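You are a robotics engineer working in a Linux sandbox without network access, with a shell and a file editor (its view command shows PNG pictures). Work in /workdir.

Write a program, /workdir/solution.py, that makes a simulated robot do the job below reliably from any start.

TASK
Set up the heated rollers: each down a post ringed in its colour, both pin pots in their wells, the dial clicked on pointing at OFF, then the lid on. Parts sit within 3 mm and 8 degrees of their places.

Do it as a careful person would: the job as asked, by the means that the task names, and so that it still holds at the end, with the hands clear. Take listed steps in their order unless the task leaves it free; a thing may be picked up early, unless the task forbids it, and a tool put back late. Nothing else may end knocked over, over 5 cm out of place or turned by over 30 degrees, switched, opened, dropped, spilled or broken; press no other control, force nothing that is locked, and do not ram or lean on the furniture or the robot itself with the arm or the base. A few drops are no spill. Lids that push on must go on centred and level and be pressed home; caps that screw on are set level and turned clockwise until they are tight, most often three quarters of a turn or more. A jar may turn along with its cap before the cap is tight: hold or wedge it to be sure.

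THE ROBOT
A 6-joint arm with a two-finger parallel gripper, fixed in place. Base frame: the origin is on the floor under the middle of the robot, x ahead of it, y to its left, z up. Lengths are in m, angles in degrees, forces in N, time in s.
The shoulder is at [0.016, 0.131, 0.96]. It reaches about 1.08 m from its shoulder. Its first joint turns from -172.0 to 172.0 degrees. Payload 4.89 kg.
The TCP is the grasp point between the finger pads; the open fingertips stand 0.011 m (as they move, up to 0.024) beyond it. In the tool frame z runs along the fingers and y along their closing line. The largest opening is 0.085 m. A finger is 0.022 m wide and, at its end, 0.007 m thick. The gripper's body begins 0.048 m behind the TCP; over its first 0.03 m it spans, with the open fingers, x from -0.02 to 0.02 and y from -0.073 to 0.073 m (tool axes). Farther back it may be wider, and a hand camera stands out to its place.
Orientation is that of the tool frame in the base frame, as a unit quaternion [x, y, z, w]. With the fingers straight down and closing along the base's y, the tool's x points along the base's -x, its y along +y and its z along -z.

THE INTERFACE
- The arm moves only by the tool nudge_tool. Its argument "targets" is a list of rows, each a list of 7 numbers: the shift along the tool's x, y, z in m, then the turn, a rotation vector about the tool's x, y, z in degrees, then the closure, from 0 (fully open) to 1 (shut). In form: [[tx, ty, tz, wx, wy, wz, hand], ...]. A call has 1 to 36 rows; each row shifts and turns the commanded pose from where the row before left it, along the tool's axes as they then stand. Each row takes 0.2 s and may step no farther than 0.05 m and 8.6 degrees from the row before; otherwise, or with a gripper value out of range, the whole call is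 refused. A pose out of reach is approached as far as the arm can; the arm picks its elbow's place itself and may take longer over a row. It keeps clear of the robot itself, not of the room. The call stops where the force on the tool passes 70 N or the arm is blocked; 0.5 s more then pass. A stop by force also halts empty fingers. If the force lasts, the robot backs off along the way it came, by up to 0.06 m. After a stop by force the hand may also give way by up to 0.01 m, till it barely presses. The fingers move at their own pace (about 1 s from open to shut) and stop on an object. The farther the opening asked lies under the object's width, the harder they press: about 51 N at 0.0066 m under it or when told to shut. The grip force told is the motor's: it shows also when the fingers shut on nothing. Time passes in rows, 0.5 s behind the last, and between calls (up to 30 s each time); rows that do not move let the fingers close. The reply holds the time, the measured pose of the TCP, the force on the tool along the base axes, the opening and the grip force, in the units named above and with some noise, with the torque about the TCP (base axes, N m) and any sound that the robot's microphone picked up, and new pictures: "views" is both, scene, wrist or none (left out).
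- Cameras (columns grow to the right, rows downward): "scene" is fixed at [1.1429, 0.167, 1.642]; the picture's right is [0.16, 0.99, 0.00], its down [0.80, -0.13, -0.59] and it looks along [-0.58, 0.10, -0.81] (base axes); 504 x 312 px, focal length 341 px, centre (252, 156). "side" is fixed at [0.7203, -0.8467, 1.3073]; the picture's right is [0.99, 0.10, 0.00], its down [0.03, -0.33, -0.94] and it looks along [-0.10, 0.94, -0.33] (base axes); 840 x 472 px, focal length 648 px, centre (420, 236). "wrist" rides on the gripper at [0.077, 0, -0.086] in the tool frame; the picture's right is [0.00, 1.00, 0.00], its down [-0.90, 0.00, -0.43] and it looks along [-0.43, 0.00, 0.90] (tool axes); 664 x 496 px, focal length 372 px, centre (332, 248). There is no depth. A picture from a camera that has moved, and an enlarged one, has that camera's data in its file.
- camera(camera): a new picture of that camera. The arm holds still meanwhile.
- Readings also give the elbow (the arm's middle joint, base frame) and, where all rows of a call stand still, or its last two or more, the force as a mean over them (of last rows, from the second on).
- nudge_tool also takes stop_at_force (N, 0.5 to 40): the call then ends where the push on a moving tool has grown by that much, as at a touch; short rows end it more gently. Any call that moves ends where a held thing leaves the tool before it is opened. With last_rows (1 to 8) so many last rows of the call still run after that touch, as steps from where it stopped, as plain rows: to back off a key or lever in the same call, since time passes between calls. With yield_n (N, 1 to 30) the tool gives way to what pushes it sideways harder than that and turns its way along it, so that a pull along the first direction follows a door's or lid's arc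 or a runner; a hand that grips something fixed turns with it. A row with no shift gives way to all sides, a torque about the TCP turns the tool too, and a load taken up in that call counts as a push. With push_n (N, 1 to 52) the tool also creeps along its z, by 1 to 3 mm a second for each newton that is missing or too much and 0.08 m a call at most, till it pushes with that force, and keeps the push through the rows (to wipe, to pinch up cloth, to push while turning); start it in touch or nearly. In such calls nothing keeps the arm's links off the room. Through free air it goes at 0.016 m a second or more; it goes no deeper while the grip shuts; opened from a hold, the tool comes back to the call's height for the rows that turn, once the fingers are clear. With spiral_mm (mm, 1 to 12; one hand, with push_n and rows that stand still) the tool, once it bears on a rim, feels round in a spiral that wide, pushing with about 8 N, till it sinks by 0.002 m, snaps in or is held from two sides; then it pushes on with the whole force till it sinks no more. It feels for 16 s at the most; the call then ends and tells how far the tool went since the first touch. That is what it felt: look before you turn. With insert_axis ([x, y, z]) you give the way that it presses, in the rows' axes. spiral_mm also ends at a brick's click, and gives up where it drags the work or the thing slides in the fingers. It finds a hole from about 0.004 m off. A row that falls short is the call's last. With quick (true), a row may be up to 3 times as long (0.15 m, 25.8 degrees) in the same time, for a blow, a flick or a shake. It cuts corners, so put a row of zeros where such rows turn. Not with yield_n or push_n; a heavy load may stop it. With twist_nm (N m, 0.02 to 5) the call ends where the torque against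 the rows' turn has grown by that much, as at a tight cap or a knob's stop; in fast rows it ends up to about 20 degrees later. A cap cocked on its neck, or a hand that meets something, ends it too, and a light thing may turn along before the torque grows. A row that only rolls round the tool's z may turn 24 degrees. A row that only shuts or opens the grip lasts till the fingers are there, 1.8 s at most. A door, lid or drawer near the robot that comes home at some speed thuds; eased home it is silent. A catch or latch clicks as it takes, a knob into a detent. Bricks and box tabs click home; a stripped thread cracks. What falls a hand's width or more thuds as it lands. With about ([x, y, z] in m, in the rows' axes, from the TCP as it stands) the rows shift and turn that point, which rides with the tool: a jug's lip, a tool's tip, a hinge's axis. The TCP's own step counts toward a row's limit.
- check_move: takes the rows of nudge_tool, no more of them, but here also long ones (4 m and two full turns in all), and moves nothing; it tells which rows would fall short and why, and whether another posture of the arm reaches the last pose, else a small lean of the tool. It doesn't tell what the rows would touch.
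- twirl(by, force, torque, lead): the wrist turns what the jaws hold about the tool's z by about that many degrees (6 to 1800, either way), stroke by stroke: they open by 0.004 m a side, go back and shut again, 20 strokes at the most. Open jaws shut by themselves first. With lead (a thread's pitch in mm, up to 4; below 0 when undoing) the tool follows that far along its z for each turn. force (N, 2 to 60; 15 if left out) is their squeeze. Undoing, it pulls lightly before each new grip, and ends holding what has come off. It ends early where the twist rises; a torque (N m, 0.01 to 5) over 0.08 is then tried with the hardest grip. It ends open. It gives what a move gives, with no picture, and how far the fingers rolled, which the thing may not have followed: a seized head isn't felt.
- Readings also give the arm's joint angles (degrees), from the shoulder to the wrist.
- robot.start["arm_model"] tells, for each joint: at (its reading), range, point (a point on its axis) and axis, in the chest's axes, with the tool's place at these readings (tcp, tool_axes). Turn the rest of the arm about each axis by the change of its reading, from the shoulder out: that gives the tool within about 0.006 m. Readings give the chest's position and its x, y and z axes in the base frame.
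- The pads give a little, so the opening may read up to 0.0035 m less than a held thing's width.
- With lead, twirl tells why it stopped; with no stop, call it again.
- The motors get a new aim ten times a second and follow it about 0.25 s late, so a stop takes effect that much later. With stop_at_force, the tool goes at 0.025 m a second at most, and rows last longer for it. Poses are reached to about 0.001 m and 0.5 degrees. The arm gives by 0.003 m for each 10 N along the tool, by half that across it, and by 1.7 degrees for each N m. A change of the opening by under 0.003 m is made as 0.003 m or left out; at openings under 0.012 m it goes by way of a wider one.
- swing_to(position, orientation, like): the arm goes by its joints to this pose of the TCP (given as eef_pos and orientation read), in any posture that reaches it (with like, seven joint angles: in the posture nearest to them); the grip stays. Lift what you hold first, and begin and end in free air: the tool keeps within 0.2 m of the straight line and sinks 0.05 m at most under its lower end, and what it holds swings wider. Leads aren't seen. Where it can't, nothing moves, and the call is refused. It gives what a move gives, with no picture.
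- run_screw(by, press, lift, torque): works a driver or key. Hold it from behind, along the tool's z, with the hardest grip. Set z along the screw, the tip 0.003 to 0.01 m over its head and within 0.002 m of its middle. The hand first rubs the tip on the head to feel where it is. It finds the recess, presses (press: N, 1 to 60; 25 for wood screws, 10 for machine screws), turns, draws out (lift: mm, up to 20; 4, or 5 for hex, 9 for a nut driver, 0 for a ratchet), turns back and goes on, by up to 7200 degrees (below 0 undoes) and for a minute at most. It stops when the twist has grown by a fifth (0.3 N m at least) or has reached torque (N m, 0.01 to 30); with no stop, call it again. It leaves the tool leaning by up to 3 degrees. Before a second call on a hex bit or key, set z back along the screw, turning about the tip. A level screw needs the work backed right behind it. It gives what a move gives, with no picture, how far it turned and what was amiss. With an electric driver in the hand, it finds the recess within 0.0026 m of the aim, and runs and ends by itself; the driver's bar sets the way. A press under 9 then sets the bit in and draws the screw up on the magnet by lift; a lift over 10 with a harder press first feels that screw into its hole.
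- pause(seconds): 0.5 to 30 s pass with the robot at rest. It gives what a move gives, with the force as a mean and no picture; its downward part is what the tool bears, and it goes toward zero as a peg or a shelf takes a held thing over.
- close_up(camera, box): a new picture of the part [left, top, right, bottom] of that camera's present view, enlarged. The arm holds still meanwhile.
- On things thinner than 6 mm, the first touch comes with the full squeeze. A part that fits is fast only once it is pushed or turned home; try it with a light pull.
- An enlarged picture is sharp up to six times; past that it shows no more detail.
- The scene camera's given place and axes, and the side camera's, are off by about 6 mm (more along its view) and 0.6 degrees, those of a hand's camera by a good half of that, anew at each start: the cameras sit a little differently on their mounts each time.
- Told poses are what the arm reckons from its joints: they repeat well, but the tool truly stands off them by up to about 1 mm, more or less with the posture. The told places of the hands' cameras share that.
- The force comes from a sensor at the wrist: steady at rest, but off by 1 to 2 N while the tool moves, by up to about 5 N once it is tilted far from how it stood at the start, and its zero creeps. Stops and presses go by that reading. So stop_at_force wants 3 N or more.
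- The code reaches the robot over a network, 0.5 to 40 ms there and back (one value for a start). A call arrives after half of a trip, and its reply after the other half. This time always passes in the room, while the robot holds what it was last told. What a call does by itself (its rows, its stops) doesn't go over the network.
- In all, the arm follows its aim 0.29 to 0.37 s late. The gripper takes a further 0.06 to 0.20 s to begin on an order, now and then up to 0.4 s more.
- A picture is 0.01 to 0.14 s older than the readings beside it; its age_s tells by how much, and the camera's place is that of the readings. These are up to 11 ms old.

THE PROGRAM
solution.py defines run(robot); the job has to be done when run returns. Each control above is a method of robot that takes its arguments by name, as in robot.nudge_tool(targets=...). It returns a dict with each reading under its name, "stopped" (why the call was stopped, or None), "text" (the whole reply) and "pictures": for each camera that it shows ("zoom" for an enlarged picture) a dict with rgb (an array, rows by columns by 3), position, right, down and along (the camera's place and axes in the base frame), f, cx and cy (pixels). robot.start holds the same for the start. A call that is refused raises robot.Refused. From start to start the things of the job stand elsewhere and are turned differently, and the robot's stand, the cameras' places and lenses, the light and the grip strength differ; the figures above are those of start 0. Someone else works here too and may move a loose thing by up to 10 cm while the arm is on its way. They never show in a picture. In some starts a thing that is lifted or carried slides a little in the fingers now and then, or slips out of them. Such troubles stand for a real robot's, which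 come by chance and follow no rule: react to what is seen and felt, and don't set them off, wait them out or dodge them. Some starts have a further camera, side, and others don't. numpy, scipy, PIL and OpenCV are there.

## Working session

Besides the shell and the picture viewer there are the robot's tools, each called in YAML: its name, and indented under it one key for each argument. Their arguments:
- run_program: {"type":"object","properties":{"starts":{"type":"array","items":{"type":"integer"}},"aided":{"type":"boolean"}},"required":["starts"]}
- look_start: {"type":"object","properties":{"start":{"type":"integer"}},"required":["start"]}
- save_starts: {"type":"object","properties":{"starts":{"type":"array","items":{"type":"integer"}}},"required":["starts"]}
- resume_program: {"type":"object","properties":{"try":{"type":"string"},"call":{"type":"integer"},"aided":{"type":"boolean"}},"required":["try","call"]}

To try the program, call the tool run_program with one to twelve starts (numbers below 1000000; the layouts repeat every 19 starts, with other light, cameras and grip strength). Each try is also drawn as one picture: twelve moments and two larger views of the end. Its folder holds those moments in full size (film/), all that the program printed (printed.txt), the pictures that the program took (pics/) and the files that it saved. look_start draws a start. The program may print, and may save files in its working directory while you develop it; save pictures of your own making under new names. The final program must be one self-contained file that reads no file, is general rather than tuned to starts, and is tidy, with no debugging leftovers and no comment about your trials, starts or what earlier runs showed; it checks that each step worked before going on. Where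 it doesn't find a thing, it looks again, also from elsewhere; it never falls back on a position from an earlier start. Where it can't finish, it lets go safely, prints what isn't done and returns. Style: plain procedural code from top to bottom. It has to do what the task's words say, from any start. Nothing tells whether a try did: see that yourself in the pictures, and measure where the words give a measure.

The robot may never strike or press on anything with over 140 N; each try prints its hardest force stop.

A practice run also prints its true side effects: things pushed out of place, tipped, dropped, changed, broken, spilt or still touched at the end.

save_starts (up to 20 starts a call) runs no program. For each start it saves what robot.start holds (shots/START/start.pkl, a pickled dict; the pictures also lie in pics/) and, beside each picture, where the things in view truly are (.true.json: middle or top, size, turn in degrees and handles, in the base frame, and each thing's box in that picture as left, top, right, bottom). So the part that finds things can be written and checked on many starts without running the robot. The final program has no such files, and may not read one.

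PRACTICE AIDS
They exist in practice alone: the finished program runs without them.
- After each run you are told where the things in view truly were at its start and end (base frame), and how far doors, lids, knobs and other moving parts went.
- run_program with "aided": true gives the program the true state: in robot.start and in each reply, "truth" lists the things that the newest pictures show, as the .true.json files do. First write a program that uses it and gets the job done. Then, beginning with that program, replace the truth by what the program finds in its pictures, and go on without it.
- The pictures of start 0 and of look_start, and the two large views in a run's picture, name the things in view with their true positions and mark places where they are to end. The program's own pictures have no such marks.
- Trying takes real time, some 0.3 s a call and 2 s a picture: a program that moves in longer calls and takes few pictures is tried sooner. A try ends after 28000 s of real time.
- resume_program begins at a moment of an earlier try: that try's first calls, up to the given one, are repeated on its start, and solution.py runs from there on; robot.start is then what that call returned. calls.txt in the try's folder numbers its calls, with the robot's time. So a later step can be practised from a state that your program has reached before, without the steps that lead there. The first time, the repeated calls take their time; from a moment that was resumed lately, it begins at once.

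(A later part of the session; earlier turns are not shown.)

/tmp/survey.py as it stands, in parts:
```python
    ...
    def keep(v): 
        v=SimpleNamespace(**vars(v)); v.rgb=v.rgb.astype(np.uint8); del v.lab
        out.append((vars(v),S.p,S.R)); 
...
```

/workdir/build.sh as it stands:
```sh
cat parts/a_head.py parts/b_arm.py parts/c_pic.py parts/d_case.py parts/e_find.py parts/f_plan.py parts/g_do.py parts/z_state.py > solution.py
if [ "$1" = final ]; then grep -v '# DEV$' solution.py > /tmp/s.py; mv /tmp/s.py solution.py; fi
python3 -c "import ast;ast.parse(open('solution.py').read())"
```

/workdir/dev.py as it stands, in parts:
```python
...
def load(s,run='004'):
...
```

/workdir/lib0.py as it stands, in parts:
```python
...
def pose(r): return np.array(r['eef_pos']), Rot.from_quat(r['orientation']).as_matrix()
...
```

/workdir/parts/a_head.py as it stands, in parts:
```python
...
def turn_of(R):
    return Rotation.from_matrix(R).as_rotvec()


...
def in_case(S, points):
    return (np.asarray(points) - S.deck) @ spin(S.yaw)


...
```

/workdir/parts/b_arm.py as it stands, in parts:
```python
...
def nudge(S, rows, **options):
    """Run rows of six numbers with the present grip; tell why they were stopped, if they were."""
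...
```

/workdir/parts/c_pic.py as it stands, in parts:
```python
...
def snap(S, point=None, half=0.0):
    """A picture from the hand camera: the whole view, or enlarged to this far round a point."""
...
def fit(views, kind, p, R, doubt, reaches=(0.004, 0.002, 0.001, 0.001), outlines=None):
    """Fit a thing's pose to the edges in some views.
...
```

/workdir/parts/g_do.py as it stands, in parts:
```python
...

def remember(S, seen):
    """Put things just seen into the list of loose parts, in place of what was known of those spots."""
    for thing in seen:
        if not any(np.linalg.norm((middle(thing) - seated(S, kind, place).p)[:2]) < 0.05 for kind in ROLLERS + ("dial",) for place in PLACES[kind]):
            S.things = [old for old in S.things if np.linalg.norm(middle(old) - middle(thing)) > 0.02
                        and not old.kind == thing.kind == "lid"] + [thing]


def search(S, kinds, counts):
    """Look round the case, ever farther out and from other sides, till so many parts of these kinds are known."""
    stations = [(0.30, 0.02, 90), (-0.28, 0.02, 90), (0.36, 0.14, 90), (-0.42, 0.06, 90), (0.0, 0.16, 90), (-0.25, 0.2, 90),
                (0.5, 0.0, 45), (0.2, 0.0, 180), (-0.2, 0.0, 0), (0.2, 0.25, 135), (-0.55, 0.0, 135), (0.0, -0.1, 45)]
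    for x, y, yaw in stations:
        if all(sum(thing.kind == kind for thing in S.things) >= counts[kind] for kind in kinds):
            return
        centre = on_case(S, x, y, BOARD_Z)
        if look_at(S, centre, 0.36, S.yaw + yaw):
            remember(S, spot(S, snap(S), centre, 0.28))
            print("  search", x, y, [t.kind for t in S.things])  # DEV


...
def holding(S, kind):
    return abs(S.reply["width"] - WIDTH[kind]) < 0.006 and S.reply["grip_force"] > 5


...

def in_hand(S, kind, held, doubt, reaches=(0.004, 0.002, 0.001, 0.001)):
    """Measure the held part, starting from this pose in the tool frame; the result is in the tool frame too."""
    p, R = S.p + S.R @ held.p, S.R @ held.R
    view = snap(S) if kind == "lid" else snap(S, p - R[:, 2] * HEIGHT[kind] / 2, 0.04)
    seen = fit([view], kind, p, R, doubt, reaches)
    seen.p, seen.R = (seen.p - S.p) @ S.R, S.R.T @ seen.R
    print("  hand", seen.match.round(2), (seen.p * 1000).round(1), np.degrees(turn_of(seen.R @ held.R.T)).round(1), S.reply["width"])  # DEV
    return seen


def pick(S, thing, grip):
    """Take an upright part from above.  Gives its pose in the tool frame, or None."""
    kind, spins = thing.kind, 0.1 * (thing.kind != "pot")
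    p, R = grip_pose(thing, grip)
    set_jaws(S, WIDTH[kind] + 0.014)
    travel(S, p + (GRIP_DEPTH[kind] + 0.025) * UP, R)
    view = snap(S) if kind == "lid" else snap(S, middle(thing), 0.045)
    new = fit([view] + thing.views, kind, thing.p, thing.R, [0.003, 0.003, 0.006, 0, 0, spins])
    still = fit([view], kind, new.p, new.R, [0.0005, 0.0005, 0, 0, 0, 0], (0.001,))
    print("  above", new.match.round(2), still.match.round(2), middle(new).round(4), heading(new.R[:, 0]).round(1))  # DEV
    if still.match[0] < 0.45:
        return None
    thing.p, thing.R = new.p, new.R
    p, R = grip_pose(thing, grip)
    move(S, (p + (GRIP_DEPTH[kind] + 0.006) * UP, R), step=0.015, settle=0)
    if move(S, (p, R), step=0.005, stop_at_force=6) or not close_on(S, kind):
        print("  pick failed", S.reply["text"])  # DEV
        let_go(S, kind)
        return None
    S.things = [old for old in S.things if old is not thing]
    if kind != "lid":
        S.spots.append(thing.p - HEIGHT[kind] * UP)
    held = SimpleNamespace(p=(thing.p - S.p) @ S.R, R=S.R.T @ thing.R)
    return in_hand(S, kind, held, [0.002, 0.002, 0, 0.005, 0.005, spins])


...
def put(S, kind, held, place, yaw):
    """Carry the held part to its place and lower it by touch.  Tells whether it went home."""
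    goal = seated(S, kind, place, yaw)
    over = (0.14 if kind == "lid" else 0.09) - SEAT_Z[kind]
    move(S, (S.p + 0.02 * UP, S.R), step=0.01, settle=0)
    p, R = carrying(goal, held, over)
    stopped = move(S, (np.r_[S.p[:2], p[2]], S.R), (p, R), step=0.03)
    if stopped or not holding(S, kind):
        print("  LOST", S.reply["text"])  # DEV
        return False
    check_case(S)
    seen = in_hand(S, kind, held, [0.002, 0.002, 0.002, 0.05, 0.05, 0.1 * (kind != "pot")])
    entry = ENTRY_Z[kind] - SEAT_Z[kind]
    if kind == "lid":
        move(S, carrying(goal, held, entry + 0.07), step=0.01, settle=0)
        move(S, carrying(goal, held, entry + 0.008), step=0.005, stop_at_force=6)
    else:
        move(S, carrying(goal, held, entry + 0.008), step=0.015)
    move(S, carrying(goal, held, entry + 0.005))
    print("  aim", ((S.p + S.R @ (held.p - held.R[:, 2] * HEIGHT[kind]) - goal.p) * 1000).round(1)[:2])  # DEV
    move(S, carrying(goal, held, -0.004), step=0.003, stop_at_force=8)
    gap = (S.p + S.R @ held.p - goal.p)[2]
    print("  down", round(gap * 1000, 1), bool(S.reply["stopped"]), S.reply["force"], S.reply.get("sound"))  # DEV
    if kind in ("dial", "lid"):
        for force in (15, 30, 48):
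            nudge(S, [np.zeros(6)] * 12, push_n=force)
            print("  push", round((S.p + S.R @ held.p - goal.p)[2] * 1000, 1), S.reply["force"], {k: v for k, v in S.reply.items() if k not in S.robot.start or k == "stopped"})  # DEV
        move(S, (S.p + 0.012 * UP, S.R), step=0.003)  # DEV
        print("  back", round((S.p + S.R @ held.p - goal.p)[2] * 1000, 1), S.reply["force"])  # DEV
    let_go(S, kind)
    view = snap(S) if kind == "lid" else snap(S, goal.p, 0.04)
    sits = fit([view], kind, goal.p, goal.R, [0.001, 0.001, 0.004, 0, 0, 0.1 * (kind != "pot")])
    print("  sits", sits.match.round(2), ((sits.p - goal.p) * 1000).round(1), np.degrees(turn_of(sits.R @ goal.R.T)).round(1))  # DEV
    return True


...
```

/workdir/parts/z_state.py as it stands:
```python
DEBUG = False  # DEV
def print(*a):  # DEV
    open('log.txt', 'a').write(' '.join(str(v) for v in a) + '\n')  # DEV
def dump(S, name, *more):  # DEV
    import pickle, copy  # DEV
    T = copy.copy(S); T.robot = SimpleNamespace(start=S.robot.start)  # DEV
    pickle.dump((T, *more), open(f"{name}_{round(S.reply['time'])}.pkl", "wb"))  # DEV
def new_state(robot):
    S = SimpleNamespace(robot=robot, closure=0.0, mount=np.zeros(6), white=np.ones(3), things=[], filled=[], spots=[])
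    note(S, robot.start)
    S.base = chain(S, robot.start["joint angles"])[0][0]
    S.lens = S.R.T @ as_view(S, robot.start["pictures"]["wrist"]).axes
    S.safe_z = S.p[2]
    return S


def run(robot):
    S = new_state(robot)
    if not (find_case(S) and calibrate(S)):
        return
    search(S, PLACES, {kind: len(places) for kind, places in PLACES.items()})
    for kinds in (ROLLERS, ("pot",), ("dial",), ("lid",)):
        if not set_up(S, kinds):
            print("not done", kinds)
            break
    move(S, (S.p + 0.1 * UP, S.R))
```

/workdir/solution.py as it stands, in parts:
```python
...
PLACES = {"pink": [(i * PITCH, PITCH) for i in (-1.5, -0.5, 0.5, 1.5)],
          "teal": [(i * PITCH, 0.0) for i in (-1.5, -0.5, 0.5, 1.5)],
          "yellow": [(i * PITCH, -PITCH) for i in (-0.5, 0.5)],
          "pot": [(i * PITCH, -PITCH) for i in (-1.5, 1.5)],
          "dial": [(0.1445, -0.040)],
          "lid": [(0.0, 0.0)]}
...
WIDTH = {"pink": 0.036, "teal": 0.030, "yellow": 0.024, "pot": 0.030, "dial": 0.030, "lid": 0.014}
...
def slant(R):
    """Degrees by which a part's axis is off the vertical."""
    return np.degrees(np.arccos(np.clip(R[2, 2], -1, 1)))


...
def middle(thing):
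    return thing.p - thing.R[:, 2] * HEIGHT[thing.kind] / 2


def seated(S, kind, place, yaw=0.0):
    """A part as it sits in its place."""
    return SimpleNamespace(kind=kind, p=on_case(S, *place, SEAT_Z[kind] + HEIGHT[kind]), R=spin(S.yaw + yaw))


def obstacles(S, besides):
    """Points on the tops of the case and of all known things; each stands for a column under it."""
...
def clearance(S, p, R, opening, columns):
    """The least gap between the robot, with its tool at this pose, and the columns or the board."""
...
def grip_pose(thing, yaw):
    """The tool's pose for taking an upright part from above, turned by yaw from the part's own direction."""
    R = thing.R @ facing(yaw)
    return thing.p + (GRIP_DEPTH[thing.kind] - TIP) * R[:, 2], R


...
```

```bash
cd /workdir && cat > t11.py <<'E'
import pickle,sys,glob
import numpy as np
import solution as m
from solution import *
import builtins
print=builtins.print
for f in sorted(glob.glob('runs/007_start*/noplan*.pkl')):
    S,thing=pickle.load(open(f,'rb'))
    print(f, thing.kind, middle(thing).round(3))
    for t in S.things: print('   ',t.kind, middle(t).round(3), round(slant(t.R)), t is thing, t.match.round(2))
    kind=thing.kind
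    place=[p for p in PLACES[kind] if (kind,p) not in S.filled][0]
    cols=obstacles(S,thing)
    print(' here',[round(1000*clearance(S,*grip_pose(thing,g),WIDTH[kind]+0.014,cols)) for g in range(0,360,15)])
    print(' there',[round(1000*clearance(S,*grip_pose(seated(S,kind,place),g),WIDTH[kind]+0.008,cols)) for g in range(0,360,15)])
E
python3 t11.py
```

```text
runs/007_start2/noplan_485.pkl dial [0.575 0.129 0.777]
    lid [0.522 0.193 0.814] 0 False [0.54]
    dial [0.575 0.129 0.777] 0 True [1.   0.94]
 here [-15, -15, -14, -13, -12, -15, -13, -13, -14, -14, -15, -15, -1000, -1000, -14, -13, -12, -15, -13, -13, -14, -14, -15, -15]
 there [-7, -7, -5, -6, -7, -4, -3, -4, -6, -4, -5, -7, -7, -7, -5, -1000, -1000, -1000, -3, -4, -6, -4, -5, -7]
runs/007_start3/noplan_105.pkl teal [0.355 0.604 0.8  ]
    pink [0.767 0.251 0.799] 0 False [0.94 1.  ]
    pink [0.699 0.275 0.797] 0 False [0.98 1.  ]
    teal [0.824 0.283 0.799] 0 False [1.   0.97]
    dial [0.72  0.183 0.778] 0 False [0.93 0.7 ]
    lid [0.42  0.575 0.815] 0 False [0.61]
    teal [0.841 0.38  0.778] 91 False [0.92]
    teal [0.493 0.674 0.797] 0 False [1. 1.]
    pink [0.908 0.234 0.796] 0 False [0.95 1.  ]
    yellow [0.828 0.17  0.797] 0 False [0.94 1.  ]
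    pot [0.772 0.091 0.794] 0 False [0.94]
    pink [0.43  0.589 0.799] 0 False [0.95 1.  ]
    teal [0.355 0.604 0.8  ] 0 True [1. 1.]
    pot [0.346 0.529 0.792] 0 False [0.95]
 here [-5, -5, -6, -5, -6, -7, -7, -5, -4, -4, -6, -6, -5, -5, -6, -5, -6, -7, -1000, -1000, -4, -4, -6, -6]
 there [4, 4, 3, 4, 3, 4, 4, 4, 4, 4, 3, 4, 4, 4, 3, 4, 3, -1000, -1000, 4, 4, 4, 3, 4]
runs/007_start5/noplan_463.pkl dial [0.565 0.092 0.777]
    lid [0.572 0.17  0.816] 0 False [0.51]
    dial [0.565 0.092 0.777] 0 True [1.   0.95]
 here [-14, -16, -16, -17, -17, -14, -16, -19, -17, -16, -15, -14, -14, -16, -16, -17, -17, -1000, -1000, -1000, -17, -16, -15, -14]
 there [-6, -5, -6, -5, -6, -4, -5, -7, -6, -6, -6, -6, -6, -5, -6, -1000, -1000, -4, -5, -7, -6, -6, -6, -6]
runs/007_start6/noplan_85.pkl yellow [0.295 0.482 0.8  ]
    yellow [0.819 0.082 0.796] 0 False [0.95 1.  ]
    pot [0.771 0.035 0.793] 0 False [1.]
    pink [0.898 0.222 0.785] 89 False [0.98]
    pink [0.673 0.204 0.798] 0 False [1.   0.98]
    pink [0.743 0.149 0.799] 0 False [0.96 0.95]
    teal [0.748 0.258 0.796] 0 False [0.95 1.  ]
    teal [0.781 0.194 0.798] 0 False [0.92 1.  ]
    dial [0.644 0.13  0.777] 0 False [0.83 0.73]
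    pink [0.394 0.482 0.799] 0 False [0.77 0.86]
    teal [0.344 0.531 0.8  ] 0 False [0.97 1.  ]
    teal [0.406 0.562 0.798] 0 False [0.86 1.  ]
    yellow [0.295 0.482 0.8  ] 0 True [1.   0.97]
    pot [0.3   0.415 0.791] 0 False [0.97]
    lid [0.383 0.44  0.817] 0 False [0.59]
 here [-5, -7, -5, -4, -6, -5, -6, -5, -5, -5, -5, -5, -5, -7, -1000, -1000, -6, -5, -6, -5, -5, -5, -5, -5]
 there [12, 10, 9, 8, 8, 8, 8, 8, 8, 8, 9, 10, 12, 10, 9, 8, -1000, -1000, 8, 8, 8, 8, 9, 10]
```

```bash
cd /workdir && ls runs/007_start1/pics | head -150 | tr '\n' ' '; grep -n "lid" -A9 runs/007_start1/log.txt | tail -18 | cut -c1-250; cat mont.py
```

```text
000_scene.json 000_scene.png 000_side.json 000_side.png 000_wrist.json 000_wrist.png 002_wrist.json 002_wrist.png 005_wrist.json 005_wrist.png 007_wrist.json 007_wrist.png 010_wrist.json 010_wrist.png 012_wrist.json 012_wrist.png 015_wrist.json 015_wrist.png 018_wrist.json 018_wrist.png 020_wrist.json 020_wrist.png 023_wrist.json 023_wrist.png 026_wrist.json 026_wrist.png 028_wrist.json 028_wrist.png 031_wrist.json 031_wrist.png 033_wrist.json 033_wrist.png 036_wrist.json 036_wrist.png 038_wrist.json 038_wrist.png 041_wrist.json 041_wrist.png 044_wrist.json 044_wrist.png 045_zoom.json 045_zoom.png 049_zoom.json 049_zoom.png 055_zoom.json 055_zoom.png 059_wrist.json 059_wrist.png 060_zoom.json 060_zoom.png 068_zoom.json 068_zoom.png 071_wrist.json 071_wrist.png 072_zoom.json 072_zoom.png 075_zoom.json 075_zoom.png 081_zoom.json 081_zoom.png 085_wrist.json 085_wrist.png 086_zoom.json 086_zoom.png 095_zoom.json 095_zoom.png 097_wrist.json 097_wrist.png 098_zoom.json 098_zoom.png 102_zoom.json 102_zoom.png 107_zoom.json 107_zoom.png 111_wrist.json 111_wrist.png 112_zoom.json 112_zoom.png 120_zoom.json 120_zoom.png 122_wrist.json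 122_wrist.png 123_zoom.json 123_zoom.png 127_zoom.json 127_zoom.png 133_zoom.json 133_zoom.png 136_wrist.json 136_wrist.png 137_zoom.json 137_zoom.png 145_zoom.json 145_zoom.png 147_wrist.json 147_wrist.png 148_zoom.json 148_zoom.png 152_zoom.json 152_zoom.png 157_zoom.json 157_zoom.png 162_wrist.json 162_wrist.png 163_zoom.json 163_zoom.png 166_zoom.json 166_zoom.png 171_zoom.json 171_zoom.png 175_wrist.json 175_wrist.png 176_zoom.json 176_zoom.png 184_zoom.json 184_zoom.png 186_wrist.json 186_wrist.png 187_zoom.json 187_zoom.png 190_zoom.json 190_zoom.png 196_zoom.json 196_zoom.png 199_wrist.json 199_wrist.png 200_zoom.json 200_zoom.png 208_zoom.json 208_zoom.png 210_wrist.json 210_wrist.png 211_zoom.json 211_zoom.png 214_zoom.json 214_zoom.png 220_zoom.json 220_zoom.png 223_wrist.json 223_wrist.png 224_zoom.json 224_zoom.png 232_zoom.json 232_zoom.png 234_wrist.json 234_wrist.png 235_zoom.json 235_zoom.png 238_zoom.json 238_zoom.png 12-  grip 0.024 21.5 [0.1, 0.1, 0.3]
13-  hand [0.77 0.98] [ 0.4  0.4 -2.7] [ 0. -0. -0.] 0.024
14-  case [0.6 0.9 0.9 0.8 0.9 0.6 0.9 0.9 0.8 0.9 1. ] [ 0. -0.  0.] 0.01
15-  hand [0.75 0.84] [ 0.1  0.2 -2.4] [ 0.1  0.  -0. ] 0.024
16-  aim [ 0.5 -0.3]
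17-  down -0.4 True [0.1, 0.2, 0.5] None
--
164:lid [0.272 0.801 0.815] 491
165:  inspect lid [0.98 0.89] [0.278  0.8039 0.8167] 0.0 45.0
166-  above [0.97 0.79] [0.98 0.69] [0.278  0.804  0.8168] 45.0
167-  grip 0.014 30.2 [0.8, 0.4, 0.0]
168-  hand [0.75 0.7 ] [-1.   0.   7.9] [-0.   0.1  0.2] 0.014
169-  case [0.6] [-0.5  0.8  0. ] 0.04
170-  hand [0.7  0.69] [-1.  -0.3  7.5] [ 0.2 -0.2 -0. ] 0.014
171-  aim [0.3 0.9]
172-  down -0.2 False [-0.6, -0.5, 5.1] None
173-  push -0.3 [-2.3, -2.2, 13.6] {'stopped': None, 'mean force': [-2.14, -1.7, 12.48], "joints allow a turn about the tool's z of": [90.0, -250.0]}
174-  push -0.3 [-4.5, -0.7, 28.8] {'stopped': None, 'mean force': [-4.21, -0.74, 26.71], "joints allow a turn about the tool's z of": [90.0, -250.0]}
import sys
from PIL import Image
def mont(files,out,cols=2,scale=1.0):
    ims=[Image.open(f).convert('RGB') if isinstance(f,str) else Image.fromarray(f) for f in files]
    ims=[i.resize((int(i.width*scale),int(i.height*scale)),Image.LANCZOS) for i in ims]
    w=max(i.width for i in ims);h=max(i.height for i in ims)
    W=Image.new('RGB',(w*cols,h*((len(ims)+cols-1)//cols)))
    for j,i in enumerate(ims): W.paste(i,((j%cols)*w,(j//cols)*h))
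    W.save(out)
if __name__=='__main__':
    mont(sys.argv[4:],sys.argv[1],int(sys.argv[2]),float(sys.argv[3]))
```

View /workdir/runs/007_start1/film.png

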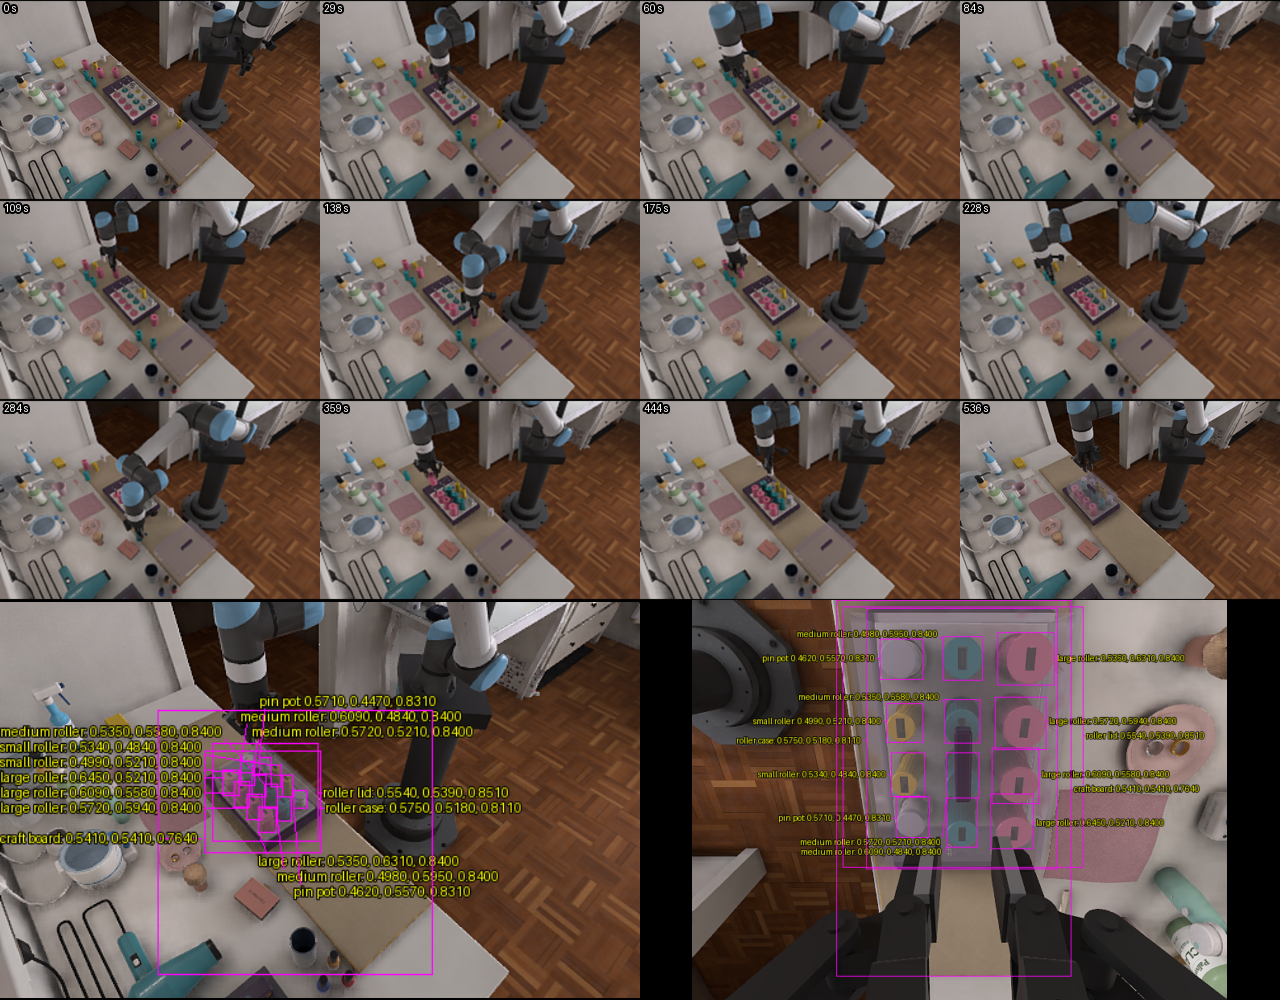

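```bash
cd /workdir && python3 - <<'E'
s=open('parts/g_do.py').read()
old=s[s.index("def remember"):s.index("def search")]
new='''def off_case(S, point):
    """How far a point lies outside the case's footprint, seen from above; below zero inside it."""
    return (abs(in_case(S, point)[:2] - [0.03, 0]) - [0.148, 0.091]).max()


def remember(S, seen):
    """Put things just seen into the list of loose parts, in place of what was known of those spots."""
    for thing in seen:
        if off_case(S, middle(thing)) > (0.075 if thing.kind == "lid" else 0.0):
            S.things = [old for old in S.things if np.linalg.norm(middle(old) - middle(thing)) > 0.02
                        and not old.kind == thing.kind == "lid"] + [thing]


'''
s=s.replace(old,new)
old=s[s.index("def in_hand"):s.index("def pick")]
new='''def in_hand(S, kind, held, doubt, reaches=(0.004, 0.002, 0.001, 0.001)):
    """Measure the held part, starting from this pose.  Poses and doubt are in the tool frame."""
    view = snap(S) if kind == "lid" else snap(S, S.p + S.R @ middle(held), 0.04)
    view.at, view.axes = (view.at - S.p) @ S.R, S.R.T @ view.axes
    seen = fit([view], kind, held.p, held.R, doubt, reaches)
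    keep("hand", view, held, seen, S.reply["time"], S.reply["width"])  # DEV
    print("  hand", seen.match.round(2), (seen.p * 1000).round(1), np.degrees(turn_of(seen.R @ held.R.T)).round(1), S.reply["width"])  # DEV
    return seen


'''
s=s.replace(old,new)
s=s.replace("held = SimpleNamespace(p=(thing.p - S.p) @ S.R, R=S.R.T @ thing.R)","held = SimpleNamespace(kind=kind, p=(thing.p - S.p) @ S.R, R=S.R.T @ thing.R)")
s=s.replace('''        for force in (15, 30, 48):
            nudge(S, [np.zeros(6)] * 12, push_n=force)
            print("  push", round((S.p + S.R @ held.p - goal.p)[2] * 1000, 1), S.reply["force"], {k: v for k, v in S.reply.items() if k not in S.robot.start or k == "stopped"})  # DEV
''','''        for force in (20, 32, 42, 52) if kind == "dial" else (15,):
            nudge(S, [np.zeros(6)] * 12, push_n=force)
            print("  push", force, round((S.p + S.R @ held.p - goal.p)[2] * 1000, 1), S.reply["force"], S.reply.get("heard"))  # DEV
            if S.reply.get("heard"):
                break
''')
s=s.replace('''        print("  LOST", S.reply["text"])  # DEV
        return False
    check_case''','''        print("  LOST", S.reply["text"])  # DEV
        raise SystemExit  # DEV
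        return False
    check_case''')
s=s.replace('''    if kind in ("dial", "lid"):
        for force''','''    if gap > 0.003 + 0.009 * (kind == "dial") or not holding(S, kind):  # DEV
        print("  JAM", S.reply["text"])  # DEV
        in_hand(S, kind, held, [0.002, 0.002, 0.002, 0.05, 0.05, 0.1 * (kind != "pot")])  # DEV
        raise SystemExit  # DEV
    if kind in ("dial", "lid"):
        for force''')
open('parts/g_do.py','w').write(s)
s=open('parts/z_state.py').read()
s=s.replace("def dump(","""def keep(name, view, *more):  # DEV
    import pickle  # DEV
    small = SimpleNamespace(**{**vars(view), "rgb": np.uint8(np.clip(view.rgb, 0, 255)), "lab": None})  # DEV
    pickle.dump((small, *more), open(name + ".pkl", "ab"))  # DEV
def dump(""")
open('parts/z_state.py','w').write(s)
E
bash build.sh; df -h /workdir | tail -1; du -sh runs; nproc; grep -h push runs/007_start[14]/log.txt | cut -c1-150
```

```text
/dev/vda        252G  2.0G   80G   3% /
614M	runs
2
  push 0.3 [-0.2, -3.9, 13.8] {'stopped': None, 'mean force': [0.63, -3.36, 10.94], "joints allow a turn about the tool's z of": [190.0, -150.0], 'hea
  push -5.1 [-1.7, -5.4, 29.9] {'stopped': None, 'mean force': [-1.44, -5.13, 26.48], "joints allow a turn about the tool's z of": [190.0, -150.0]}
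  push -5.1 [-6.0, -7.5, 49.1] {'stopped': None, 'mean force': [-5.48, -6.95, 46.42], "joints allow a turn about the tool's z of": [190.0, -150.0]}
  push -0.3 [-2.3, -2.2, 13.6] {'stopped': None, 'mean force': [-2.14, -1.7, 12.48], "joints allow a turn about the tool's z of": [90.0, -250.0]}
  push -0.3 [-4.5, -0.7, 28.8] {'stopped': None, 'mean force': [-4.21, -0.74, 26.71], "joints allow a turn about the tool's z of": [90.0, -250.0]}
  push -3.9 [-4.9, -2.2, 45.2] {'stopped': None, 'mean force': [-5.05, -2.1, 43.0], "joints allow a turn about the tool's z of": [90.0, -250.0]}
  push 2.3 [1.0, -3.7, 14.4] {'stopped': None, 'mean force': [1.29, -3.55, 11.33], "joints allow a turn about the tool's z of": [200.0, -140.0]}
  push -3.5 [-1.6, -4.8, 29.8] {'stopped': None, 'mean force': [-2.13, -4.78, 26.21], "joints allow a turn about the tool's z of": [200.0, -140.0], 'h
  push -3.6 [-5.0, -6.3, 47.2] {'stopped': None, 'mean force': [-5.0, -6.08, 46.04], "joints allow a turn about the tool's z of": [200.0, -140.0]}
  push 0.0 [-2.9, -2.3, 13.2] {'stopped': None, 'mean force': [-2.38, -2.36, 11.89], "joints allow a turn about the tool's z of": [100.0, -250.0]}
  push 0.0 [-5.5, -4.3, 28.9] {'stopped': None, 'mean force': [-5.36, -4.14, 26.83], "joints allow a turn about the tool's z of": [100.0, -250.0]}
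  push -2.4 [-6.0, -4.5, 44.9] {'stopped': None, 'mean force': [-7.23, -5.15, 43.24], "joints allow a turn about the tool's z of": [100.0, -250.0]}
```

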